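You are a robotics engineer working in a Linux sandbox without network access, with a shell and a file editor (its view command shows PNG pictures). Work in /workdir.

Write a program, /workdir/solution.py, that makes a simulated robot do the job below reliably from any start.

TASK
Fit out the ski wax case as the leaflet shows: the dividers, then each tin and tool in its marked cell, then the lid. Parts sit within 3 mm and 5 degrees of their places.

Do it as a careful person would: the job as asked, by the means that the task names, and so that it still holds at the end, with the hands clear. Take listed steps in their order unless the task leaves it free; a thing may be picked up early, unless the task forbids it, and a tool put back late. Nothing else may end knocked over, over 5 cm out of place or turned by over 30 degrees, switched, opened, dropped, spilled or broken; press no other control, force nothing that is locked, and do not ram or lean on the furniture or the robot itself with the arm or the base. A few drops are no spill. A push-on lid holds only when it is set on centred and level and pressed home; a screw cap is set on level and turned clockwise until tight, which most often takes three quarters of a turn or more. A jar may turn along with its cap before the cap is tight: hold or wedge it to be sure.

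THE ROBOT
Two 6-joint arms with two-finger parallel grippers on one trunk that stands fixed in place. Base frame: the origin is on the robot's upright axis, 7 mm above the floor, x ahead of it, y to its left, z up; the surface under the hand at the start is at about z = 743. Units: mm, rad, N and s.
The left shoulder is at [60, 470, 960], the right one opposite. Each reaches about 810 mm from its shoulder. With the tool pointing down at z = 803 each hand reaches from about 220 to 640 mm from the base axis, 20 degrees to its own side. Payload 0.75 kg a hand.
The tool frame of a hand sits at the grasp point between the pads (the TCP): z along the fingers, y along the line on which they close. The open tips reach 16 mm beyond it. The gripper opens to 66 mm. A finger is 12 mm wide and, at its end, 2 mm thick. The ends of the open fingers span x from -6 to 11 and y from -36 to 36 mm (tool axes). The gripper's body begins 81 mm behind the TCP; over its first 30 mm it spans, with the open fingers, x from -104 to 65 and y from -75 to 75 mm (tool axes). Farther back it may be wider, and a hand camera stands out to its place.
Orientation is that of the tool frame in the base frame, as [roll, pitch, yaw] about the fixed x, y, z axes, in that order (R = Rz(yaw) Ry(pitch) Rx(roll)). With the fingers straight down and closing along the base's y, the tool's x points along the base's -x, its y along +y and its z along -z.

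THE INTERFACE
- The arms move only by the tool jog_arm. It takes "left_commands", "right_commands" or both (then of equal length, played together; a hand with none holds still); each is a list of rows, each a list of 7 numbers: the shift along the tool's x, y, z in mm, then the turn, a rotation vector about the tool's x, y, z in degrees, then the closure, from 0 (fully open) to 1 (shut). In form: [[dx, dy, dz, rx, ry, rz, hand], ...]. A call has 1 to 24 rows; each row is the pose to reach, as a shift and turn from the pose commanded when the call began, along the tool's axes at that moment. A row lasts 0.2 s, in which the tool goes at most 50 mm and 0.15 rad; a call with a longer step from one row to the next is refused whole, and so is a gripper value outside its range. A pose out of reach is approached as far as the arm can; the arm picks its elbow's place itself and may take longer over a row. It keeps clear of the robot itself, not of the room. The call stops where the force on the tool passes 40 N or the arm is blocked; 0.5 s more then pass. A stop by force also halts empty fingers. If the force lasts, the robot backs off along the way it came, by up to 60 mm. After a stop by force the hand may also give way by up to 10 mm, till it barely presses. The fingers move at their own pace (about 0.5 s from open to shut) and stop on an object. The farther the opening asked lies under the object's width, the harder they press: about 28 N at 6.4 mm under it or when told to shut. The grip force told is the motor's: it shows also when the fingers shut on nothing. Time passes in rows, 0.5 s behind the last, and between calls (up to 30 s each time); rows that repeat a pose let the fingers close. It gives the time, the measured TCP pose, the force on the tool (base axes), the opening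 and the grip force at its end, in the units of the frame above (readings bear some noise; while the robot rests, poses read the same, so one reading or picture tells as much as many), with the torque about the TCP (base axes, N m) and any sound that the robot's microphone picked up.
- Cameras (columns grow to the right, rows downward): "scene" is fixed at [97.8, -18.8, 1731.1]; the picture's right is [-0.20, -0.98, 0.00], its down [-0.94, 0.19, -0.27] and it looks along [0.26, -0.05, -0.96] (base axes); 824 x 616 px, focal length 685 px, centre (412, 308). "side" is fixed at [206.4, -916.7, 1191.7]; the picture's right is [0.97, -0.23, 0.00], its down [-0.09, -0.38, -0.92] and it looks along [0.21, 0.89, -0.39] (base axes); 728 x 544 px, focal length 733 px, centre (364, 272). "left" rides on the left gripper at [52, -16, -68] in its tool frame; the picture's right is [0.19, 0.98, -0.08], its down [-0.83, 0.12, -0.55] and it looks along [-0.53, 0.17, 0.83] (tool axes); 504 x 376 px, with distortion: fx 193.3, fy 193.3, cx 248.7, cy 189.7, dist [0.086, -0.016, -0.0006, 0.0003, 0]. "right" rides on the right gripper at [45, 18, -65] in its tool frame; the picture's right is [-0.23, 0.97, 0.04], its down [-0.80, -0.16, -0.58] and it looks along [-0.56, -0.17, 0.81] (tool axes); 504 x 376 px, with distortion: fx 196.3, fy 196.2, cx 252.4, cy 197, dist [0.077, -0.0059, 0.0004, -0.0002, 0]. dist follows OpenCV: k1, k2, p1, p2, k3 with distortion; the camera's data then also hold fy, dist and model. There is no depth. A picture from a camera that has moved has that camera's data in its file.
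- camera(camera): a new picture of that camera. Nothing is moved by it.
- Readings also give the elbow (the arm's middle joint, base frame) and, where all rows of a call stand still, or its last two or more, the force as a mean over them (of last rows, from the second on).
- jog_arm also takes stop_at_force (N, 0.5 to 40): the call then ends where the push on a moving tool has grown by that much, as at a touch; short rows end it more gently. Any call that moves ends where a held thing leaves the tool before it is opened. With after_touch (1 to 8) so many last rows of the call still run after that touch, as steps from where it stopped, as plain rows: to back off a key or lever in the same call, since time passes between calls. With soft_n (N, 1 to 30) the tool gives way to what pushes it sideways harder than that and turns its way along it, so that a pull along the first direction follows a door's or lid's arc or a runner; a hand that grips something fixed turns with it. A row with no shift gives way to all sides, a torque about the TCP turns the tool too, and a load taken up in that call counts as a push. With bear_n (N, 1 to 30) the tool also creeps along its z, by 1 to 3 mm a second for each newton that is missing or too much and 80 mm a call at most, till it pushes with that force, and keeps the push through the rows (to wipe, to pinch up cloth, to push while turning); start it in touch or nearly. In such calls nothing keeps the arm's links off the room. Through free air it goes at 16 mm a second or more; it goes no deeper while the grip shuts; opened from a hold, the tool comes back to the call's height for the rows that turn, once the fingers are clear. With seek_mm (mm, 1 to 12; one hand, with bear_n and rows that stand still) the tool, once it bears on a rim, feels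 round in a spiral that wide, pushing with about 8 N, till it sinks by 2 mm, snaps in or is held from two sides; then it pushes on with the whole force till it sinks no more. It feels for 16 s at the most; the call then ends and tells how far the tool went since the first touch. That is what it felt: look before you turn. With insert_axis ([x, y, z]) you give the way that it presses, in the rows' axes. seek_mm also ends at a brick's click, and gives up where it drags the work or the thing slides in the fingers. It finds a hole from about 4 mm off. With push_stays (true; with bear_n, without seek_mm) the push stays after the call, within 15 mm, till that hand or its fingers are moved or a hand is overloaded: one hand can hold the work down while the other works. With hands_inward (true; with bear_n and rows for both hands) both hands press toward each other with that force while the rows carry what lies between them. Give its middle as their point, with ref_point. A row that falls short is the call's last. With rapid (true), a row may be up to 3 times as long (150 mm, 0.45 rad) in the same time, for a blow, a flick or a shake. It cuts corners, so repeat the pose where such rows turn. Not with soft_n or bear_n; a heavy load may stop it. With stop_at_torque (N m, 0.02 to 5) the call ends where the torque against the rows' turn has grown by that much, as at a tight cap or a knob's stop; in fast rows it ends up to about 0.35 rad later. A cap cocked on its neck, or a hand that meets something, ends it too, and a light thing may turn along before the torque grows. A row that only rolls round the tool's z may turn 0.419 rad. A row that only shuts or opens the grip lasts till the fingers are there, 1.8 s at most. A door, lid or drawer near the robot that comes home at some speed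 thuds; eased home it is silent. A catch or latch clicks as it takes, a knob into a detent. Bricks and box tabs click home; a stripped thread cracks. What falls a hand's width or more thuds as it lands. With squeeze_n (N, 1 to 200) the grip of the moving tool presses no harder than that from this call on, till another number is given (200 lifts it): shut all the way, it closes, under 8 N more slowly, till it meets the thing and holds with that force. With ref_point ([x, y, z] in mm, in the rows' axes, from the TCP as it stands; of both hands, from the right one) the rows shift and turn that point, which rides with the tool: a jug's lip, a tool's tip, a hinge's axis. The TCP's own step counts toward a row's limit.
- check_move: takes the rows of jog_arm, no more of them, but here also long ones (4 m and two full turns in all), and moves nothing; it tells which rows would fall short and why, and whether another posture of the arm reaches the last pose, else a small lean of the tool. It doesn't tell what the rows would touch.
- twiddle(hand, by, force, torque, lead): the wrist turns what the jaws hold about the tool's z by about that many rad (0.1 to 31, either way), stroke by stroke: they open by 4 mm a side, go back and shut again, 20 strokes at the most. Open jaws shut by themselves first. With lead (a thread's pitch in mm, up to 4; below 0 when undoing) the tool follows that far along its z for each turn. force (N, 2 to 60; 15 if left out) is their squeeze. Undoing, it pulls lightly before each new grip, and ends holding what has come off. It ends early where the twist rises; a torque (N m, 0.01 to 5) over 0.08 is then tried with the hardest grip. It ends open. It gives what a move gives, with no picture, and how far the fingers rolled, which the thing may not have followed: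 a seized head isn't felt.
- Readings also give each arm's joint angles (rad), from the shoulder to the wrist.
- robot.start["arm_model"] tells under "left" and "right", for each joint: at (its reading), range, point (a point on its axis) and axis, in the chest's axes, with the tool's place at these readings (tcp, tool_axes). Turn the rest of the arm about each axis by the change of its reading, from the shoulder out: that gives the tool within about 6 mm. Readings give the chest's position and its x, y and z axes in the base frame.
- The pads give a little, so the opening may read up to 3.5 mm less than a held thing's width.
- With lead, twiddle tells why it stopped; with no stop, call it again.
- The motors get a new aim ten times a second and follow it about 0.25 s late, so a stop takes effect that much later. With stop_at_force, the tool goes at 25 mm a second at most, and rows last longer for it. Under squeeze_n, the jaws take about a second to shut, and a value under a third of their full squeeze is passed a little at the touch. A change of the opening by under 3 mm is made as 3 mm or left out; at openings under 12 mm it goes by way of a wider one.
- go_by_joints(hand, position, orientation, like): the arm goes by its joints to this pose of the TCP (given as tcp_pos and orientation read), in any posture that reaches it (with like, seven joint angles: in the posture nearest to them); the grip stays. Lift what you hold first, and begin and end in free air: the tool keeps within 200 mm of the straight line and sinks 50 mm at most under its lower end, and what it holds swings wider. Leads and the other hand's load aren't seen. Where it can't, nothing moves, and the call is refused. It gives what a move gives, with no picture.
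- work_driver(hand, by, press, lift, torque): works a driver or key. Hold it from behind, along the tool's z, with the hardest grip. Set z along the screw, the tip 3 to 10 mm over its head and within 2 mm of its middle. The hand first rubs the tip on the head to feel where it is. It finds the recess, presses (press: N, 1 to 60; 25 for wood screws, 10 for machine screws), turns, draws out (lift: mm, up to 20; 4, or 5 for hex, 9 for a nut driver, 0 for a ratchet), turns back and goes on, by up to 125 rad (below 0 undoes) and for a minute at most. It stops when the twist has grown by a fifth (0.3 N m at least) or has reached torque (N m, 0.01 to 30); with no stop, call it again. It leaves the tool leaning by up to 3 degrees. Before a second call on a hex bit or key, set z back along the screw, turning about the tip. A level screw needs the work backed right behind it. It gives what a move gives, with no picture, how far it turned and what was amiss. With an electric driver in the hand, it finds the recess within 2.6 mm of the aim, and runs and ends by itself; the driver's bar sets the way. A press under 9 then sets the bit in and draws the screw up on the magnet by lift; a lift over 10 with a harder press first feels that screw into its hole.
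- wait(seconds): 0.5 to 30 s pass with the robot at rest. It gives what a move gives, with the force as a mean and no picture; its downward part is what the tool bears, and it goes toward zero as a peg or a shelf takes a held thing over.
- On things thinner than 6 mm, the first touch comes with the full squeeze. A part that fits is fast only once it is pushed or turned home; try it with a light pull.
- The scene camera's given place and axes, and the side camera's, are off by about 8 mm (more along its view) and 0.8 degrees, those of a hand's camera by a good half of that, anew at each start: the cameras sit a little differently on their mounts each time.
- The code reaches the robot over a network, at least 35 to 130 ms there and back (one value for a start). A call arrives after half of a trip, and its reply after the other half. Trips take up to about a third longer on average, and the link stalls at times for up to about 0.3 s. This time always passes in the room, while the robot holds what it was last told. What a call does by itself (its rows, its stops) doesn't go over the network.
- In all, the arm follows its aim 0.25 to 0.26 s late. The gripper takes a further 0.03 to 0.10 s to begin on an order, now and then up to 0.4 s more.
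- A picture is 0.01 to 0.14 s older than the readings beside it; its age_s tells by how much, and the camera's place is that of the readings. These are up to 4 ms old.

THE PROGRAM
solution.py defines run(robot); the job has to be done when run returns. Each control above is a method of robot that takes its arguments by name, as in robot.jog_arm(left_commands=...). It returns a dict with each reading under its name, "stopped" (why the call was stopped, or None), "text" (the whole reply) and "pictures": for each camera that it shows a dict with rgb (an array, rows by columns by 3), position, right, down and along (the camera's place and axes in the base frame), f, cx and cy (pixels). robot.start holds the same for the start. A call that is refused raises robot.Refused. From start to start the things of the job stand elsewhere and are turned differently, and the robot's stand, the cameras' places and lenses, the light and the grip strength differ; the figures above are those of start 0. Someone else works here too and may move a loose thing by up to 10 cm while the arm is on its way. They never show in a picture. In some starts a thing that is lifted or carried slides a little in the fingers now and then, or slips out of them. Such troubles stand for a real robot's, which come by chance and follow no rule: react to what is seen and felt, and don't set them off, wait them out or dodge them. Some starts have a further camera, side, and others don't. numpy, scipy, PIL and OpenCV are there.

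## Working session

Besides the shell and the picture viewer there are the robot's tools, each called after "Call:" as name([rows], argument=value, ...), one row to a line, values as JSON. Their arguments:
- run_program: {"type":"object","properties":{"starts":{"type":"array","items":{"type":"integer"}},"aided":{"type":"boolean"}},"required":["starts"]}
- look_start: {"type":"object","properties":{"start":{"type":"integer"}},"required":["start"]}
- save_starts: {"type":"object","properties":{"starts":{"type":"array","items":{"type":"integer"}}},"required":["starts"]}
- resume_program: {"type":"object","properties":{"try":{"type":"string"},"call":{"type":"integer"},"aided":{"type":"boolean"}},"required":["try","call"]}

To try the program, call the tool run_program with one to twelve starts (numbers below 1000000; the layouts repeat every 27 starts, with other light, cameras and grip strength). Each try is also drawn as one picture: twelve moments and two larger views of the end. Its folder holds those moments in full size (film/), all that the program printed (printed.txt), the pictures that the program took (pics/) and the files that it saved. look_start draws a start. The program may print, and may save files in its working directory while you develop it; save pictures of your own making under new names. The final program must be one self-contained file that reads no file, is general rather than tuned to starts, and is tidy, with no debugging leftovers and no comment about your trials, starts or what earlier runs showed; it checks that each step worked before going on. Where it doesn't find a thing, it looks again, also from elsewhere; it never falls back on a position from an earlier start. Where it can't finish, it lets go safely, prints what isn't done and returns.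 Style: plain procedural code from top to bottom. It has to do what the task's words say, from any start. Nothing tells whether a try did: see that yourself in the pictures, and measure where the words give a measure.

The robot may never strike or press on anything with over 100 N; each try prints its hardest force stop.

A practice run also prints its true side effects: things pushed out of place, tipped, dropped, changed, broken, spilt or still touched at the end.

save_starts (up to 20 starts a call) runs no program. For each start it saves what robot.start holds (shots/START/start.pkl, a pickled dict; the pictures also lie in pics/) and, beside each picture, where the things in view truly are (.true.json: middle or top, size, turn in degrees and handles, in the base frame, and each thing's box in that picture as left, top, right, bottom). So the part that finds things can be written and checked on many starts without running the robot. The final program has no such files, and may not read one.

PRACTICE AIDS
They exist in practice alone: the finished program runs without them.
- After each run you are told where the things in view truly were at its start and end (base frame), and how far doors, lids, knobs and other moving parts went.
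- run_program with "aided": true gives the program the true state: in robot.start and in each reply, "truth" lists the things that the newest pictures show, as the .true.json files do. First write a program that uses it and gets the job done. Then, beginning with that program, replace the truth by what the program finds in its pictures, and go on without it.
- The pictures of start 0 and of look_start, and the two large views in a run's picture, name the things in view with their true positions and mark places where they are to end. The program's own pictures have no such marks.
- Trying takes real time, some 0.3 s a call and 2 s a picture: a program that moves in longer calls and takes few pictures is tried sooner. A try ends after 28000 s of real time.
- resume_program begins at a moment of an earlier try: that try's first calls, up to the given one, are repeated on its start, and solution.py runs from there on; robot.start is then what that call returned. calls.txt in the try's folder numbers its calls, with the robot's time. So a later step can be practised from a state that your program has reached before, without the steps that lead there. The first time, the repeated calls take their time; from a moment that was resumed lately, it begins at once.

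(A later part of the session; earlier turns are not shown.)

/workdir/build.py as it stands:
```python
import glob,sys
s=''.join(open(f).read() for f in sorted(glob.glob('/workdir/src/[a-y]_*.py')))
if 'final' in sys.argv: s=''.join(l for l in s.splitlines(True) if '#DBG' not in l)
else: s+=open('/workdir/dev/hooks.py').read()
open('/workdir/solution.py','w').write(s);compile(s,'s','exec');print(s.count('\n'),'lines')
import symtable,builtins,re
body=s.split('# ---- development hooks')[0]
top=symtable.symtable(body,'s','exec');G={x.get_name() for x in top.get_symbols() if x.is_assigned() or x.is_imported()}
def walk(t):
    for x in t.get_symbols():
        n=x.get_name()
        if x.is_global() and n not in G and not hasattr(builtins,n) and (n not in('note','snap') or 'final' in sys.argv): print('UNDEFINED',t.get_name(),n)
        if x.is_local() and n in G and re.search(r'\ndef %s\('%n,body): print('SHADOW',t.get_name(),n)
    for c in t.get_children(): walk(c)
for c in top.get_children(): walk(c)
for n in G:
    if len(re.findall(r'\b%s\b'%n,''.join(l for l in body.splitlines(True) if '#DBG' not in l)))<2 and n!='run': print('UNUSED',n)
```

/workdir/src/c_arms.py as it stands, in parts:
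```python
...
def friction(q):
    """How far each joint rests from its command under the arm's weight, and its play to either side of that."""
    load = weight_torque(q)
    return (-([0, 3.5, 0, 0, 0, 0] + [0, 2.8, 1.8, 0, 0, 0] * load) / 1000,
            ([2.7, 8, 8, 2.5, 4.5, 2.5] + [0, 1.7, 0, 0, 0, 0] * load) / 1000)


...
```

```bash
cd /workdir; cat src/e_plan.py src/f_ready.py
```

```text
# ---------------------------------------------------------------- planning

PAD = shift(3.75, 0, 10)
HOVER = 75


def hand_points(opening):
    """Points over the hand's surface in the tool frame, and the room that each should keep."""
    rings = FINGER.reshape(4, 4, 3)[:, [0, 1, 3, 2]]
    rings = np.concatenate([np.linspace(rings[0], rings[1], 14), rings[2:]])
    finger = np.linspace(rings, np.roll(rings, 1, 1), 3, endpoint=False).reshape(-1, 3) + Y * opening / 2
    body = np.concatenate([grid(*[np.linspace(a, b, int((b - a) / 25) + 2) for a, b in span]) for span in HAND_BOXES])
    return np.r_[finger, finger * [1, -1, 1], body], np.r_[np.zeros(2 * len(finger)), np.full(len(body), 5)]


def room(job, points, margins, things):
    """The least distance from the points to the table, the fixtures and the things, up to 30 mm."""
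    least = min((points[:, 2] - margins).min() - TABLE * job['scale'], 30)
    for thing in things + [job[kind] for kind in FIXTURES]:
        local = apply(inv(thing['T']), points)
        near = (abs(local) < thing['shape']['half'] + 30).all(1)
        if near.any():
            least = min(least, (depth_outside(thing['shape'], local[near]) - margins[near]).min())
    return least


def symmetries(thing):
    return turn('z', np.arange(0, 360, dict(tin=15, long=360).get(thing['kind'], 180)) * DEG)


def seat(job, thing):
    height = thing['shape']['half'][2] + (FLOOR - RIM / 2) * job['scale']
    return (job['case']['T'] @ shift(*np.multiply(thing['cell'], job['scale']), height)
            @ turn('z', (thing['kind'] == 'short') * np.pi / 2))


def grasps(job, thing):
    """Tool poses in the thing's frame, each with the width between the pads and a cost.

    The hand may lean about the line of closing; to reach a far block, it may also stand askew to its faces."""
    around, square = grid(range(0, 180, 15), [0]), [(0, 0)]
    askew = np.r_[grid([0, -12, 12, -22, 22], [0]), grid([0], [-12, 12, -24, 24])]
    width, *choices, turns = {'long': (5, [-13, 19, -26, 32, -58, 58], [8.5], [(0, 0), (180, 0)]),
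                              'short': (5, [0, -8, 8, -36, 36, -50, 50], [8.5], square),
                              'tin': (36, [0], [15, 9, 38], square),
                              'flask': (25, [0], [10], around),
                              'lid': (26, [0], [10], around),
                              }.get(thing['kind'], (36, [0, -15, 15, -27, 27], [14, 8], askew))
    x, depth, k, lean = grid(*choices, range(len(turns)), np.arange(-150, 151, 7.5)).T
    bearing, roll = np.array(turns)[k.astype(int)].T
    poses = (shift(x * job['scale'], 0, thing['shape']['half'][2] - depth) @ turn('z', bearing * DEG)
             @ turn('x', roll * DEG) @ turn('y', np.pi + lean * DEG) @ inv(PAD))
    skew, widths = (abs(bearing) + abs(roll)) * (turns is askew), np.full(len(poses), np.inf)
    for extra in range(0, 20, 3):
        points, margins = hand_points(width * job['scale'] + extra + 2)
        tried = (widths == np.inf) & (skew >= extra)
        tried[tried] = (depth_outside(thing['shape'], apply(poses[tried], points[::2])) > margins[::2]).all(1)
        widths[tried] = width * job['scale'] + extra
    costs = (x / 40) ** 2 + np.minimum(abs(depth - depth[0]) / 8, 1) + skew / 3
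    return poses[widths < OPEN], widths[widths < OPEN], costs[widths < OPEN]


def posture_cost(arm, poses):
    """How awkward it is to work at these tool poses and above them; infinite where the arm can't."""
    cost, slant = np.full(poses.shape[:-2], np.inf), np.arccos(np.clip(-poses[..., 2, 2], -1, 1))
    able = (slant < 70 * DEG) & (abs(poses[..., 2, 1]) < .6)
    able[able] = apply(poses[able], np.concatenate([grid(*span) for span in HAND_BOXES]))[..., 2].min(1) > 0
    q, high = joints_for(arm, poses[able]), joints_for(arm, shift(z=45) @ poses[able])
    spare = np.minimum(joint_room(q), joint_room(high))
    cost[able] = np.where(spare > 0, (slant[able] / .6) ** 2 + (poses[able][:, 2, 1] / .25) ** 2
                          + (np.maximum(.35 - spare, 0) / .2) ** 2 + .03 * q[:, 5] ** 2, np.inf)
    return cost


def finger_room(job, thing, T, width, gaps=(7, 4.5, 3)):
    """The best opening at this tool pose, with the cost of how tight it is there."""
    best = (np.inf, 0)
    for gap in gaps:
        narrow = 5 / gap ** 1.5 - 5 / gaps[0] ** 1.5
        if narrow < best[0] and width + 2 * gap < OPEN:
            points, margins = hand_points(width + 2 * gap)
            spare = room(job, apply(T, points), margins, others_than(job, thing))
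            if spare > .5:
                best = min(best, (narrow + max(5 / spare ** 1.5 - .15, 0), width + 2 * gap))
    return best


def plan_carry(job, thing, goals, stops=()):
    """The first carry on the cheapest way to one of the goals; the thing may be set down at the stops. Or None.

    Each setback that the thing has had stirs the costs more, so that another hand or grasp gets its turn."""
    G, widths, grasp_costs = grasps(job, thing)
    worker, rng = job['worker'], np.random.default_rng(thing['setbacks'])
    if worker['held']:
        G, widths, grasp_costs = np.r_[G, [inv(worker['hold'])]], np.r_[widths, worker['width']], np.r_[grasp_costs, 0]
    places = np.array([thing['T'], *goals, *stops])[:, None] @ symmetries(thing)
    tools = places[:, :, None] @ G
    costs = np.stack([posture_cost(arm, tools) + grasp_costs / 2 for arm in job['arms']], -1)
    costs += .4 * thing['setbacks'] * (rng.random((len(G), 2)) + rng.random(2))
    if worker['held']:
        costs[0] = np.inf
        costs[0, 0, -1, int(worker is job['arms'][1])] = 0
    is_goal, openings = np.isin(range(len(places)), range(1, len(goals) + 1)), {}
    while True:
        reach, to_go = costs.min(1), np.where(is_goal, 0, np.inf)
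        for _ in range(5 if len(stops) else 1):
            onward = (reach + to_go[:, None, None])[1:]
            total = reach + onward.min(0, initial=np.inf)
            to_go = np.where(is_goal, 0, total.min((1, 2)) + 3)
        if to_go[0] == np.inf:
            return None
        place, way = 0, []
        while not is_goal[place]:
            k, arm = np.unravel_index(total[place].argmin(), total.shape[1:])
            for place in (place, 1 + onward[:, k, arm].argmin()):
                way.append(((place, costs[place, :, k, arm].argmin(), k), arm))
        untried = {key for key, _ in way if key not in openings}
        for key in untried:
            tightness, openings[key] = finger_room(job, thing, tools[key], widths[key[2]],
                                                   (5, 3, 2) if is_goal[key[0]] else (7, 4.5, 3))
            costs[key] += tightness + (9 if is_goal[key[0]] and grasp_costs[key[2]] > 3.5 else 0)
        if not untried:
            (start, arm), (end, _) = way[:2]
            return dict(thing=thing, arm=job['arms'][arm], grasp=G[start[2]], width=widths[start[2]],
                        start=places[start[:2]], goal=places[end[:2]], release=openings[end], cost=to_go[0] - 3)


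def free_stops(job, view, thing):
    """Poses on bare felt in which the thing would rest, near the middle where both arms reach."""
    half, board, spots, stops = thing['shape']['half'], job['board'], [], []
    mark_backdrop(view, board, others_than(job, None))
    taken = ((view['novel'] > .6) | (view['free'] == 0)).astype(np.float32)
    taken = cv2.morphologyEx(taken, cv2.MORPH_OPEN, np.ones((2, 2)))
    rests = turn('y', [0] if thing['T'][2, 2] > .7 or thing['kind'] in DIVIDERS else [0, np.pi / 2])
    places = apply(board['T'], grid(np.arange(-330, 331, 15), np.arange(-135, 136, 10), [0]))
    for x, y, _ in sorted(places, key=lambda p: np.hypot(p[0] - 60, abs(p[1]) + 470)):
        if len(spots) < 16 and all(np.hypot(x - a, y - b) > 20 + 3 * len(spots) for a, b in spots):
            for rest in rests:
                size = abs(rest[:3, :3]) @ half
                turns = np.arange(0, 360 / len(symmetries(thing)) if rest[2, 2] > .9 else 360, 15) * DEG
                poses = shift(x, y, size[2]) @ turn('z', heading(board['T']) + turns)
                footprint = grid(*[np.linspace(-h - 6, h + 6, int(h / 1.5) + 6) for h in size[:2]], [-size[2]])
                poses = poses[sample(taken, project(view, apply(poses, footprint))).max(1) < .5]
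                poses = poses[(abs(apply(inv(board['T']) @ poses, footprint)) < board['shape']['half'])[..., :2].all((1, 2))]
                stops += list(poses @ rest)
                if len(poses) and (x, y) not in spots:
                    spots.append((x, y))
    return stops


def travel(job, arm, T):
    """Takes the hand, and what it holds, to a pose in free air by way of a height that clears everything."""
    points, margins = hand_points(arm['width'])
    points, margins = points[::3], margins[::3]
    if arm['held']:
        load = apply(arm['hold'], arm['held']['shape']['edges'][::3, :3])
        points, margins = np.r_[points, load], np.r_[margins, np.zeros(len(load))]
    start, goal, things = tool_pose(arm), np.clip(joints_for(arm, T), LOWER, UPPER), others_than(job, arm['held'])
    count = int(max(norm(T[:3, 3] - start[:3, 3]) / 30, abs(goal - arm['q']).max() / .11)) + 2
    direct = tool_pose(arm, np.linspace(arm['q'], goal, count + 1))
    needed = min([16] + [room(job, apply(P, points), margins, things) - 2 for P in (start, T)])
    for height in (0, 50, 80, 110, 140, 170):
        poses = shift(z=np.maximum(height - apply(direct, points)[..., 2].min(1), 0)) @ direct
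        if all(room(job, apply(P, points), margins, things) >= needed for P in poses):
            break
    poses = np.concatenate([line(start, poses[0], 25), poses[1:], line(poses[-1], direct[-1], 25)])
    return follow(job, arm, joints_for(arm, poses))


def park(job, arm):
    """Takes the arm aside, out of the scene camera's view and the other arm's way."""
    if not arm['parked']:
        travel(job, arm, tool_pose(arm, parked_joints(arm)))
        arm['parked'] = go_by_joints(job, arm, parked_joints(arm))


def aim_camera(job, arm, target, slants, dislike, other_postures):
    """Brings the hand's camera to where it sees the target, from a direction that it doesn't dislike much."""
    poses = looking_poses(arm, target, (190, 230, 280, 340, 410), np.multiply(slants, DEG), 20 * DEG)
    q, eyes = joints_for(arm, poses), (poses @ camera_mount(arm))[:, :3, 3] - target
    points, margins = hand_points(OPEN)
    costs = norm(eyes) / 100 + 2 * abs(poses[:, 2, 1]) + .05 * q[:, 5] ** 2 + dislike(unit(eyes))
    able = (joint_room(q) > .08) & (apply(poses, points[::5])[..., 2].min(1) > 95) & (costs < 10)
    for k in sorted(np.flatnonzero(able), key=lambda k: costs[k]):
        gaps = (arms_apart(arm, mine, other_arm(job, arm), theirs)
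                for mine in np.linspace(q[k], arm['q'], 8) for theirs in other_postures)
        if all(gap > 20 for gap in gaps) and room(job, apply(poses[k], points), margins, others_than(job, None)) > 20:
            note('  aim_camera', arm['name'], eyes[k], costs[k])  #DBG
            arm['opening'] = OPEN
            return travel(job, arm, poses[k])
    return False


def park_both(job):
    for arm in sorted(job['arms'], key=lambda arm: arm is job['worker']):
        park(job, arm)


def stand_by(job, arm, goal):
    """Brings the other hand's camera to where it sees the held thing go to its goal."""
    kind = arm['held']['kind']
    target = np.r_[(goal[:2, 3] + job['case']['T'][:2, 3]) / 2, 40]
    working = joints_for(arm, shift(z=np.array([0, HOVER])) @ goal @ inv(arm['hold']))

    def dislike(eyes):
        along = (eyes @ goal[:3, 0]) ** 2
        return 3 * along * (kind in DIVIDERS) + 6 * abs(along - (eyes @ goal[:3, 1]) ** 2) * (kind == 'lid')

    return aim_camera(job, other_arm(job, arm), target, (58, 68) if kind == 'lid' else (45, 58), dislike, working)


def glance(job, target, slants, side=Z):
    """A view of the target from about that side, by whichever hand gets there; as a list that may be empty."""
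    for arm in sorted(job['arms'], key=lambda arm: norm(arm['base'][:3, 3] - target - 150 * side)):
        other = other_arm(job, arm)
        park(job, other)
        if aim_camera(job, arm, target, slants, lambda eyes: 10 * (1 - eyes @ side), [other['q']]):
            return [hand_view(job, arm)]
    return []


def parked_joints(arm):
    return backward(turn('z', .2 * arm['side']) @ shift(260, 0, 120) @ turn('y', np.pi))


# ---------------------------------------------------------------- getting ready

def calibration_postures(job, arm):
    """Ten postures, as unlike each other as may be, from which the hand's camera sees the case."""
    poses = looking_poses(arm, job['case']['T'][:3, 3], (200, 270), np.array([0, 18, 36]) * DEG, 12 * DEG)
    q = joints_for(arm, poses)
    q = q[(joint_room(q) > .12) & (abs(q[:, [3, 5]]) < [1.1, 2.6]).all(1) & (poses[:, 2, 3] > 135) & (poses[:, 2, 2] < -.72)
          & (apply(inv(job['case']['T']), poses[:, :3, 3])[:, 1] < 50)]
    weighted, chosen = q * [2, 2, 1.5, 1.5, 1.5, .7], [0]
    for _ in range(10):
        chosen.append(norm(weighted[:, None] - weighted[chosen]).min(1).argmax())
    return sorted(q[chosen[1:]], key=lambda posture: posture[5])


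def calibrate(job):
    """Finds the case, and by it the true poses of both arms and all cameras, and the kit's size. False if that fails."""
    case, picture = job['case'], job['robot'].camera(camera='scene')['pictures']['scene']
    lowering = shift(z=SHOULDER_HEIGHT - job['arms'][0]['shoulder'][2, 3])
    view = make_view(picture, lowering @ camera_pose(picture))
    value, case['T'] = find_labels(view, shift(420, 0, RIM / 2 * job['scale']), 330, np.arange(0, 360, 5) * DEG, job['scale'])
    if value < .45:
        return False
    shots = []
    for arm in job['arms']:
        arm.update(base=lowering @ arm['shoulder'], sightings=[], errors=0 * ARM_SPREAD, gains=np.ones(3))
        for q in calibration_postures(job, arm):
            step = untwist(inv(forward(arm['q'])) @ forward(q))
            count = int(max(norm(step[:3]) / 38, norm(step[3:]) / .12, abs(q - arm['q']).max() / .12)) + 3
            poses = tool_pose(arm, np.linspace(arm['q'], q, count)[1:])
            poses[:, 2, 3] = np.maximum(poses[:, 2, 3], 135)
            follow(job, arm, joints_for(arm, poses))
            shots.append((arm, job['robot'].camera(camera=arm['name'])['pictures'][arm['name']], arm['q']))
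            sight_case(job, arm, arm['q'], shots[-1][1])
            if arm['sightings']:
                solve_arms(job, [arm])
        rise(job, arm, 160)
        arm['parked'] = go_by_joints(job, arm, parked_joints(arm))
        if len(arm['sightings']) < 6:
            return False
    factor, misses = solve_arms(job, job['arms'])
    growth = shift(z=RIM / 2 * job['scale'] * (factor - 1))
    case['T'] = growth @ case['T']
    for arm in job['arms']:
        arm['base'] = growth @ arm['base']
    set_scale(job, job['scale'] * factor)
    register_scene(job, view)
    job['scene gains'] = white_balance(job, [view])
    for arm in job['arms']:
        arm['gains'] = white_balance(job, [placed_hand_view(*shot) for shot in shots if shot[0] is arm])
    note('calibrated', job['scale'], len(misses), np.percentile(misses, [50, 80, 100]), edge_match([view], job['board'], []))  #DBG
    return np.percentile(misses, 80) < 6


def look_over(job):
    """With both arms aside, brings the case and all parts up to date. Gives the scene's view."""
    park_both(job)
    still_held(job['worker'])
    view = scene_view(job)
    find_case(job, view)
    for thing in job['parts']:
        if thing['seated'] and thing['kind'] not in DIVIDERS:
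            colour, share = colour_match([view], thing, others_than(job, thing))
            thing['seated'] = share < .3 or max(colour, edge_match([view], thing, others_than(job, thing))) > .35
            if not thing['seated']: note('UNSEATED', thing['name'])  #DBG
    survey(job, [view] + job.pop('vain look', []))
    snap(job, 'survey', [view], [round(t['match'], 2) for t in job['parts'] if not t['seated']])  #DBG
    return view


def look_closer(job, view, thing):
    """Searches the table with the hands' cameras for a thing that the scene's view doesn't show well."""
    spots = grid([-230, 230, 0], [130, -70], [20])
    for target in apply(job['board']['T'], np.roll(spots, -thing['setbacks'], 0)):
        if thing['match'] < .35:
            survey(job, glance(job, target, (0, 15, 30, 45)) + [view])
            snap(job, 'closer', [view], thing['name'], thing['match'])  #DBG


def find_case(job, view):
    """Checks in the scene's view that the case is where it was, and searches round there if not."""
    case = job['case']

    def trial(T, spread):
        others = [dict(thing, T=T @ inv(case['T']) @ thing['T']) if thing['seated'] else thing
                  for thing in others_than(job, case)]
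        guess = dict(case, T=fit([view], dict(case, T=T), others, [spread, spread, 0, 0, 0, spread / 150]))
        return edge_match([view], guess, others) * colour_match([view], guess, others)[0], guess['T']

    if job['parts'][-1]['T'] is not None and over_case(job, job['parts'][-1]['T']):
        return
    value, T = trial(case['T'], 3)
    note('find_case', value, untwist(inv(case['T']) @ T))  #DBG
    if value < .42:
        starts = [nudged(case['T'], [x, y, 0, 0, 0, angle]) for x, y, angle in
                  grid(range(-100, 101, 25), range(-100, 101, 25), np.arange(-.5, .51, .25)) if np.hypot(x, y) < 115]
        found, elsewhere = trial(max((trial(start, 12) for start in starts), key=lambda entry: entry[0])[1], 3)
        note('SEARCHED', found, untwist(inv(case['T']) @ elsewhere))  #DBG
        T = elsewhere if found > value + .08 else T
    if norm(apply(T - case['T'], case['shape']['corners'])).max() > 3:
        move_case(job, T)


def move_case(job, T):
    for thing in job['parts']:
        if thing['seated']:
            thing['T'] = T @ inv(job['case']['T']) @ thing['T']
    job['case']['T'] = T
```

```bash
cd /workdir/dev; cat mock.py; nproc
```

```text
# mock.py START [event ...] : kinematic mock for code-path tests. events: skip=N (first N parts pre-seated) slip=name[:tilt] case=name nudge=name
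import os;os.environ['OMP_NUM_THREADS']=os.environ['OPENBLAS_NUM_THREADS']='1'
from scan import *
import lib,colorsys
def rgbof(c):
    if c=='any': return np.array([120,110,100.])
    h,_,s0,s1,v0,v1=COLOURS[c];return 255*np.array(colorsys.hsv_to_rgb(h/360,(s0+s1)/2,(v0+v1)/2+.1))
class Mock:
    class Refused(Exception): pass
    def __init__(s,n,ev):
        s.w,s.d,s.z0=truejob(n);s.ev=ev;s.t=0;take_readings(s.w,s.d);s.start=s.d;s.rays={}
        s.w['parts']=[p for p in s.w['parts'] if p['T'] is not None]
        for a in s.w['arms']: a['cmd']=a['q']
        for p in s.w['parts'][:int(ev.get('skip',0))]: p['T']=seat(s.w,p);p['seated']=True
    def reply(s):
        r=dict(stopped=None,text='',time=s.t)
        for a in s.w['arms']:
            T=a['shoulder']@forward(a['q']);n=a['name']
            r.update({n+'_tcp_pos':T[:3,3],n+'_orientation':Rotation.from_matrix(T[:3,:3]).as_euler('xyz'),n+'_gripper_width':a['width'],n+'_contact_force':[0,0,0]})
        return r
    def settle(s,p,tilt=None):
        T=p['T'] if tilt is None else shift(*apply(s.w['board']['T'],eval(s.ev.get('at','[-240,-50,0]'))))@turn('z',1.2)@turn(tilt[-1],float(tilt[:-1])*DEG)
        k=abs(T[2,:3]).argmax();u=T[:3,k]*np.sign(T[2,k]);T=nudged(T,[0,0,0,*unit(np.cross(u,Z))*np.arccos(min(u[2],1))]);p['T']=T
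        p['T']=shift(z=(FLOOR*s.w['scale'] if over_case(s.w,T) else ground_under(s.w,T))-lowest(p))@T;p['seated']=over_case(s.w,T)
    def step(s,a,q,op):
        a['cmd']=a['q']=q;s.t+=.2;p=a['held'];T=tool_pose(a);o=other_arm(s.w,a)
        if p:
            p['T']=T@a['hold'];g=(FLOOR*s.w['scale'] if over_case(s.w,p['T']) else ground_under(s.w,p['T']))
            if s.ev.get('block')==p['colour'] and over_case(s.w,p['T']): g=32
            if lowest(p)<g-.3: a['q']=joints_for(a,shift(z=g-lowest(p))@T);p['T']=tool_pose(a)@a['hold']
            e=s.ev.get('slip','').split(':')
            if e[0]==p['colour'] and lowest(p)>50: s.ev.pop('slip');s.settle(p,e[1] if e[1:] else None);a['held']=None;a['width']=0
            if s.ev.get('case')==p['colour']: s.ev.pop('case');move_case(s.w,nudged(s.w['case']['T'],[-20,35,0,0,0,.15]))
            if op>a['width']+1:
                a['held']=None
                if o['held'] is not p: s.settle(p)
        elif op<1 and a['width']>1:
            for p in s.w['parts']:
                y=np.linspace(-33,33,331);i=depth_outside(p['shape'],apply(inv(p['T'])@T@PAD,y[:,None]*Y))<0
                if i.any(): a.update(held=p,width=np.ptp(y[i])-.8,hold=shift(y=-y[i].mean())@inv(T)@p['T'])
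        if not a['held']: a['width']=op
        pts,m=hand_points(a['width']);r=room(s.w,apply(tool_pose(a),pts),0*m,others_than(s.w,a['held']))
        if r<-2.5: lib.note('COLLIDE',a['name'],r)
    def jog_arm(s,**k):
        A=[a for a in s.w['arms'] if a['name']+'_commands' in k];T0=[forward(a['cmd']) for a in A]
        for rows in zip(*[k[a['name']+'_commands'] for a in A]):
            for a,T,r in zip(A,T0,rows): s.step(a,backward(T@twist(np.r_[r[:3],np.array(r[3:6])*DEG])),66*(1-r[6]))
        return s.reply()
    def go_by_joints(s,hand,position,orientation,like):
        a=s.w['arms'][hand=='right'];s.step(a,backward(inv(a['shoulder'])@read_pose({'_tcp_pos':position,'_orientation':orientation},'')),0 if a['held'] else a['width']);return s.reply()
    def camera(s,camera):
        p=dict(s.d['pictures'][camera])
        if camera in('left','right'): a=s.w['arms'][camera=='right'];T=tool_pose(a)@a['mount']
        else: T=shift(z=-s.z0)@camera_pose(p)
        v=make_view(p,T);H,W=v['free'].shape
        if camera not in s.rays:
            r=(grid(range(H),range(W))[:,::-1]-v['centre'])/v['focal']
            if v['dist'] is not None: r=cv2.undistortPoints(r[None],np.eye(3),np.array(v['dist'],float)).reshape(-1,2)
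            s.rays[camera]=np.c_[r,np.ones(len(r))].reshape(H,W,3).astype('f')
        im=np.full((H,W,3),(170,120,90),'f');zb=np.full((H,W),1e9,'f')
        for t in [s.w['board'],s.w['case']]+s.w['parts']:
            if s.ev.get('hide')==t.get('colour','-') and camera=='scene': continue
            sh=t['shape'];B=inv(t['T'])@T;px=project(v,apply(t['T'],sh['edges'][:,:3]));x0,y0=np.clip(px.min(0)-9,0,9999).astype(int);x1,y1=np.clip(px.max(0)+9,0,9999).astype(int)
            R=s.rays[camera][y0:y1,x0:x1]@B[:3,:3].T.astype('f');I,Zb=im[y0:y1,x0:x1],zb[y0:y1,x0:x1]
            if not R.size: continue
            for i,j in zip(sh['first'],sh['first'][1:]+[len(sh['normals'])]):
                N=sh['normals'][i:j].astype('f');rate=np.tensordot(N,R,(1,2))+1e-9;u=((sh['offsets'][i:j]-N@B[:3,3]).astype('f'))[:,None,None]/rate
                en=np.where(rate<0,u,0);e=en.max(0);hit=(e<np.where(rate>0,u,1e9).min(0))&(e<Zb)&(e>0)
                if not hit.any(): continue
                n=N[en[:,hit].argmax(0)];P=(B[:3,3]+R[hit]*e[hit][:,None]+Z*sh['half'][2])/s.w['scale'];k=sh['first'].index(i)
                c=np.tile(rgbof(dict(brush=[0,'any'],flask=[0,'white'],lid=[0,'any','brass']).get(t['kind'],[0]*99)[k] or t.get('colour','felt')),(len(P),1))
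                if t['kind']=='board': c[(abs(P[:,:2])>[351.5,146.5]).any(1)]=(220,190,120)
                if t['kind']=='tin': c[(P[:,2]>53.9)&(abs(P[:,0])<7)&(abs(P[:,1])<2)]=30 if t['colour'] in('white','yellow') else 250
                if t['kind']=='case' and k==0:
                    for o,_,_,col in case_labels(): c[((P[:,:2]>o[0])&(P[:,:2]<o[2])).all(1)]=rgbof(col)*1.3
                    c*=.8
                I[hit]=c*(.7+n@t['T'][:3,:3].T@[.13,.08,.35])[:,None];Zb[hit]=e[hit]
        p['rgb']=np.clip(cv2.GaussianBlur(im,(0,0),.7)+np.random.randn(H,W,1)*2,0,255).astype('u1');return dict(pictures={camera:p})
if __name__=='__main__':
    ev=dict(a.split('=') for a in sys.argv[2:]);m=Mock(int(sys.argv[1]),ev);d='/workdir/runs/mock_start'+sys.argv[1];os.system('rm -rf '+d);os.makedirs(d);os.chdir(d)
    exec(open('/workdir/dev/hooks.py').read(),lib.__dict__);cal=lib.calibrate
    def c2(job):
        if 'skip' not in ev: return cal(job)
        set_scale(job,m.w['scale'])
        for k in ('case','board','stands','leaflet'): job[k]['T']=m.w[k]['T']
        for a,b in zip(job['arms'],m.w['arms']): a['base']=b['base']
        job['scene pose']=shift(z=-m.z0)@camera_pose(m.d['pictures']['scene']);job['scene gains']=1
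        for p in job['parts'][:int(ev['skip'])]: p['T']=seat(job,p);p['seated']=True
        return True
    lib.calibrate=c2;lib.run(m)
    print([(p['name'],round(norm((p['T']-seat(m.w,p))[:3,3]),1),round(p['T'][2,2],1)) for p in m.w['parts'][4:] if norm((p['T']-seat(m.w,p))[:3,3])>2 or p['T'][2,2]<.9])
2
```

```bash
cd /workdir; cat dev/scan.py | head -40; cat dev/hooks.py; cut -c1-170 runs/mock_start44/log.txt | head -70
```

```text
import os;os.environ['OMP_NUM_THREADS']=os.environ['OPENBLAS_NUM_THREADS']='1'
from lib import *
def truejob(s):
    d=start(s);tr={t['name']:t for t in truth(s)};b=tr['green project board'];k=b['size'][0]/720;c=tr['ski wax case'];z0=c['foot_top_z'][0]
    job=dict(case=dict(name='case',kind='case',colour='walnut',seated=False),board=dict(kind='board'),leaflet=dict(kind='leaflet'),parts=[dict(step=st,name=n,kind=kd,colour=co,cell=ce,T=None,match=0,seated=False,lifted=False) for st,n,kd,co,ce in PARTS],scale=k)
    job['arms']=[make_arm(d,'left',1),make_arm(d,'right',-1)];take_readings(job,d)
    for a in job['arms']: a['base']=shift(z=-z0)@a['shoulder'];a['parked']=True;a['q']=parked_joints(a)
    job['case']['T']=shift(*c['centre'][:2],16*k)@turn('z',c['yaw']*DEG);job['board']['T']=shift(*b['centre'][:2],-4*k)@turn('z',b['yaw']*DEG)
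    job['leaflet']['T']=job['board']['T']@shift(0,180,-4)@turn('x',65*DEG)@shift(0,175*k);upg(job)
    P=trueposes(job,truth(s))
    for p in job['parts']: p['T']=P[p['name']].pop(0)[0] if P[p['name']] else None
    return job,d,z0
def fake(job,d,z0):
    v=make_view(dict(d['pictures']['scene'],rgb=np.full_like(d['pictures']['scene']['rgb'],90)),shift(z=-z0)@camera_pose(d['pictures']['scene']))
    for t in others_than(job,None): mask_out(v,apply(t['T'],t['shape']['corners']),1)
    for x,y in grid([-49,49],[-67.5,-22.5,22.5,67.5])*job['scale']: mask_out(v,apply(job['stands']['T'],grid([x-6,x+6],[y-9,y+9],[-4,4])),1)
    return v
def one(s):
    job,d,z0=truejob(s);o=[]
    for th in job['parts']:
        if th['T'] is not None:
            p=plan_carry(job,th,[seat(job,th)])
            if not p or p['cost']>7: p=plan_carry(job,th,[seat(job,th)],free_stops(job,fake(job,d,z0),th))
            if not p or p['cost']>7 or (2-over_case(job,p['goal']))>1: o.append(th['name'][:3]+':'+('%s%.0f@%d%s%s'%(p['arm']['name'][0],p['cost'],np.arccos(-p['grasp'][2,2])/DEG,'R'*round(abs(p['grasp'][2,1])/.2),'*'*((2-over_case(job,p['goal']))-1)) if p else '-----'))
        th['T']=seat(job,th);th['seated']=True
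    return '%d %s'%(s,' '.join(o))
if __name__=='__main__':
    from multiprocessing import Pool
    print('\n'.join(Pool(2).map(one,[int(a) for a in sys.argv[1:]] or range(27),1)))


# ---- development hooks
import pickle as _pk, time as _tm, traceback as _tb
_SEEN=set();_LOG=open('log.txt','w');_N=[0,0,0.,None,_tm.time()]
def _f(a):
    if isinstance(a,(float,np.floating)): return '%.2f'%a
    if isinstance(a,np.ndarray) and a.ndim==1: return '['+' '.join('%.1f'%x for x in a)+']'
    if isinstance(a,(list,tuple)): return '('+' '.join(map(_f,a))+')'
    return str(a)
def note(*a): print(*map(_f,a),file=_LOG,flush=True)
def snap(job,tag,views,*a):
    _N[0]+=1;note('#%d c%d t%d'%(_N[0],_N[1],_N[2]),tag,*a)
    V=[{**{k:x for k,x in v.items() if k!='novel'},'rgb':cv2.imencode('.png',v['rgb'].astype('u1'))[1],'free':cv2.imencode('.png',v['free'])[1]} for v in views]
    _pk.dump(({k:x for k,x in job.items() if k not in('robot','last scene')},tag,V,_N[3]),open('snap%03d.pkl'%_N[0],'wb'))
class _R:
    def __init__(s,r): s.r=r;s.start=r.start;s.Refused=r.Refused
    def __getattr__(s,n):
        def f(**k):
            _N[1]+=1;r=getattr(s.r,n)(**k);_N[2]=r.get('time',_N[2]);_N[3]=r.get('truth',_N[3])
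            if r.get('stopped'): note('STOPPED',n,r['stopped'])
            for l in r.get('text','').split('\n'):
                if n!='camera' and l.strip() and not l.startswith(('time','left_','right_','chest')) and l[:25] not in _SEEN: note('TEXT',l[:200]);_SEEN.add(l[:25]) if 'sound' not in l and 'short' not in l else 0
            return r
        return f
_run=run
def run(robot):
    try: _run(_R(robot))
    except Exception: note(_tb.format_exc());print('CRASH')
    finally: note('END',_N[1],_N[2],_tm.time()-_N[4],_tm.process_time())
find_case 0.74 [-0.1 0.3 0.0 0.0 0.0 0.0]
#1 c3 t0 survey (0.47 0.57 0 0.58)
PLAN (cork left 5.56 1 44.15 37.50 0.00 [14.2 0.0 15.7])
  refine cork 1.00 1.00 1.00 [0.5 0.4 3.8] 3.72
#2 c7 t6 pick cork True
   move 2 [2.3 -2.0 6.0] [-0.4 -0.8 -0.0]
   move 2 [-0.6 0.9 -0.2] [0.1 0.2 -0.0]
  refine cork 1.00 1.00 1.00 [-0.1 0.3 -0.3] 3.34
#3 c10 t9 last look True
   move 1.50 [3.7 -2.3 7.2] [-0.5 -1.1 0.0]
   move 1.50 [-0.7 0.8 -0.3] [0.1 0.2 -0.0]
  gripped 33.20 34.15 [0.9 -0.4 0.3 0.0 0.0 0.0]
   move None [6.9 -2.9 37.1] [-1.2 -2.9 -0.1]
   move None [5.6 -2.3 41.0] [-1.4 -3.4 -0.1]
  aim_camera right [-139.5 -80.6 100.7] 1.93
  track_case True 0.77 [0.0 0.1 0.0 0.0 0.0 -0.0]
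  side 0.84 [-0.0 -0.5 -0.0 0.1 -0.0 -0.0]
  held (0.50 0.56) [-1.8 0.4 2.6 0.1 1.7 -0.0] 33.20
#4 c19 t18 insert cork 75 0
  stage 75 73.94 [-1.6 1.0 72.8 -0.2 1.7 0.1] [0.0 0.0 0.0]
  track_case True 0.75 [-0.0 0.0 0.0 0.0 0.0 -0.0]
  side 0.84 [0.0 -0.4 -0.2 -0.0 -0.1 0.0]
  held (0.55 0.50) [0.3 0.1 0.1 0.0 -0.2 -0.0] 33.20
#5 c22 t21 insert cork 35.66 0
  stage 35.66 39.48 [-1.9 0.0 39.3 -0.3 0.2 0.0] [0.0 0.0 0.0]
  track_case True 0.75 [-0.0 -0.1 0.0 0.0 0.0 0.0]
  side 0.84 [0.0 -0.4 -0.2 -0.0 -0.1 0.0]
  held (0.49 0.52 0.19 0.37 0.41 0.36 0.10) [0.6 -0.3 -0.6 -0.0 -1.1 0.1] 33.20
#6 c25 t23 insert cork 18.16 0
  stage 18.16 21.58 [0.3 -2.6 21.0 -0.3 -0.8 0.1] [0.0 0.0 0.0]
  track_case True 0.81 [-0.0 0.0 0.0 0.0 0.0 0.0]
  side 0.83 [0.1 -0.4 -0.2 -0.0 -0.1 -0.0]
  held (0.55 0.48 0.10 0.36 0.43 0.44 0.13) [-0.0 0.1 0.0 0.0 -0.0 0.1] 33.20
#7 c28 t24 insert cork 15.08 0
  stage 15.08 19.92 [-1.2 -1.2 19.5 -0.4 0.4 0.0] [0.0 0.0 0.0]
  track_case True 0.84 [-0.0 -0.0 0.0 0.0 0.0 -0.0]
  side 0.83 [0.1 -0.3 -0.2 -0.0 -0.1 -0.0]
  held (0.59 0.55) [0.0 0.0 -0.1 0.1 -0.0 0.0] 33.20
#8 c32 t29 insert cork 13.42 0.50
  stage 13.42 18.08 [-1.2 -1.1 17.7 -0.4 0.4 0.1] [0.0 0.0 0.0]
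  track_case True 0.80 [-0.0 0.0 0.0 0.0 0.0 0.1]
  side 0.84 [0.1 -0.3 -0.3 -0.0 -0.0 -0.1]
  held (0.85 0.80) [-0.2 -0.3 -0.3 0.0 0.3 0.0] 33.20
#9 c36 t34 insert cork -3.00 1.00
  stage -3.00 4.74 [-2.4 -2.7 3.9 -0.6 1.0 0.0] [0.0 0.0 0.0]
  track_case True 0.66 [0.0 -0.0 0.0 0.0 0.0 -0.0]
  side 0.84 [0.1 -0.2 -0.3 -0.0 -0.0 -0.1]
  held (0.79 0.77) [-0.1 -0.1 -0.0 0.0 0.2 0.0] 33.20
#10 c40 t40 insert cork -17 1.50
  stage -17 3.09 [-4.4 -5.0 2.0 -0.9 1.3 0.2] [0.0 0.0 0.0]
   move None [5.8 -4.4 42.4] [-2.2 -3.0 -0.1]
   move None [2.3 -1.6 14.8] [-0.8 -1.1 -0.0]
  track_case True 0.73 [0.1 -0.1 0.0 0.0 0.0 0.0]
  side 0.79 [0.1 0.2 -0.6 -0.1 -0.0 -0.1]
#11 c47 t42 placed cork False (0.17 0.88) [-9.6 -9.6 1.3 -0.8 -0.0 0.2]
find_case 0.68 [-0.2 0.2 0.0 0.0 0.0 0.0]
#12 c53 t52 survey (0.93 0.57 0 0.58)
PLAN (cork left 6.92 1 44.15 37.50 0.00 [14.2 0.0 15.7])
  refine cork 0.99 1.00 1.00 [1.3 0.3 2.9] 8.68
#13 c58 t59 pick cork True
   move 2 [0.0 -1.5 3.3] [-0.1 -0.6 -0.2]
  refine cork 0.91 1.00 1.00 [-0.1 0.3 -0.5] 7.70
#14 c60 t61 last look True
   move 1.50 [4.2 -3.1 9.4] [-0.9 -1.1 0.1]
   move 1.50 [-0.8 0.4 -0.3] [0.2 0.2 -0.1]
  gripped 33.20 34.15 [0.6 -0.7 0.1 0.0 0.0 0.0]
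   move None [6.8 -5.2 41.4] [-2.1 -2.8 -0.0]
   move None [4.5 -3.4 43.4] [-2.3 -3.0 -0.0]
  aim_camera right [-139.5 -80.6 100.7] 1.93
  track_case True 0.78 [0.0 -0.0 0.0 0.0 0.0 -0.1]
```

```bash
cd /workdir/dev; python - <<'E'
s=open('mock.py').read()
s=s.replace("a['cmd']=a['q']=q;s.t+=.2;","sag,play=friction(q);a['cmd']=q;a['q']=np.clip(a['q'],q-sag-play,q-sag+play);s.t+=.2;")
open('mock.py','w').write(s)
E
(timeout 500 python mock.py 44 skip=10 > /tmp/m1.txt 2>&1 &) ; timeout 500 python mock.py 0 skip=12 > /tmp/m2.txt 2>&1; sleep 45; cat /tmp/m1.txt /tmp/m2.txt; python sm.py mock; grep -n "lid" -A0 ../runs/mock_start0/log.txt | cut -c1-160 | head -30
```

```text
The case is fitted out and closed.
[('flask', np.float64(2.3), np.float64(1.0))]
The case is fitted out and closed.
[]
0:  fla lid | 77s 0min
44:  cor~~ bru*(20) bru{0,4,-1°} fla~~ lid | 194s 0min
5:  refine lid 0.77 1.00 0.85 [-0.9 -0.5 1.4] 1.38
--
42:PLAN (lid right 0.01 1 35.75 0.00 0.00 [0.0 0.0 33.6])
43:  refine lid 0.72 1.00 0.88 [0.8 0.4 0.1] 0.83
44:#10 c42 t36 pick lid True
--
46:  refine lid 0.73 1.00 0.80 [-0.0 0.0 -0.1] 0.80
--
56:#12 c53 t51 insert lid 75 0
--
61:#13 c56 t55 insert lid 36.75 0
--
67:#14 c61 t60 insert lid 19.25 0
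--
72:#15 c64 t62 insert lid 7.65 0
--
77:#16 c67 t65 insert lid -3 0
--
83:#17 c74 t68 placed lid True (0.71 0.72) [0.1 0.2 0.9 0.4 -0.0 -0.0]
```

```bash
cd /workdir; python build.py; cat dev/sm.py
```

```text
1627 lines
SHADOW edge_profiles line
SHADOW edge_profiles run
SHADOW outline_candidates level
SHADOW outline_candidates line
# sm.py RUN : one line per start: part(arm,cost,carries) with retries etc.
import sys,glob,re
for d in sorted(glob.glob(f'/workdir/runs/{sys.argv[1]}_start*'),key=lambda d:int(d.split('start')[1])):
    o=[]
    for l in open(d+'/log.txt'):
        w=l.split()
        if l.startswith('calibrated'): o.append('cal%s/%s'%(w[2],w[-1]))
        elif l.startswith('PLAN'):
            m=re.match(r'PLAN \((\w+).*?(left|right) (\S+) (\d+)',l)
            o.append(' NOPLAN' if not m else ' %s%s%s'%(m[1][:3],'*'*(int(m[4])-1),'(%.0f)'%float(m[3]) if float(m[3])>9 else ''))
        elif l[0]=='#':
            if w[3]=='insert' and float(w[-1])>0: o.append('~')
            elif w[3] in('pick','last') and w[-1]=='False': o.append('?'+w[0])
            elif w[3]=='placed' and 'False' in l: o.append('!UNSEATED'+w[0])
            elif w[3]=='no': o.append('!NOCASE'+w[0])
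            elif w[3]=='survey' and re.search(r'[( ]0[ )]',l): o.append(' MISSING'+w[0])
        elif w and w[0] in('LOST','STOPPED','SOUND','REFUSED','Traceback','stuck') or l[:2].isupper() and w[0]!='END': o.append('<'+w[0]+'>')
        elif w and w[0]=='held':
            v=[float(x) for x in re.search(r'\[(.*?)\]',l)[1].split()]
            if max(map(abs,v[:3]))>3 or max(map(abs,v[3:]))>4: o.append('{%.0f,%.0f,%.0f°}'%(v[0],v[2],max(v[3:],key=abs)))
        elif l.startswith('END'): o.append(' | %ds %dmin'%(float(w[2]),float(w[3])/60))
    print(d.split('start')[1]+':',''.join(o))
```

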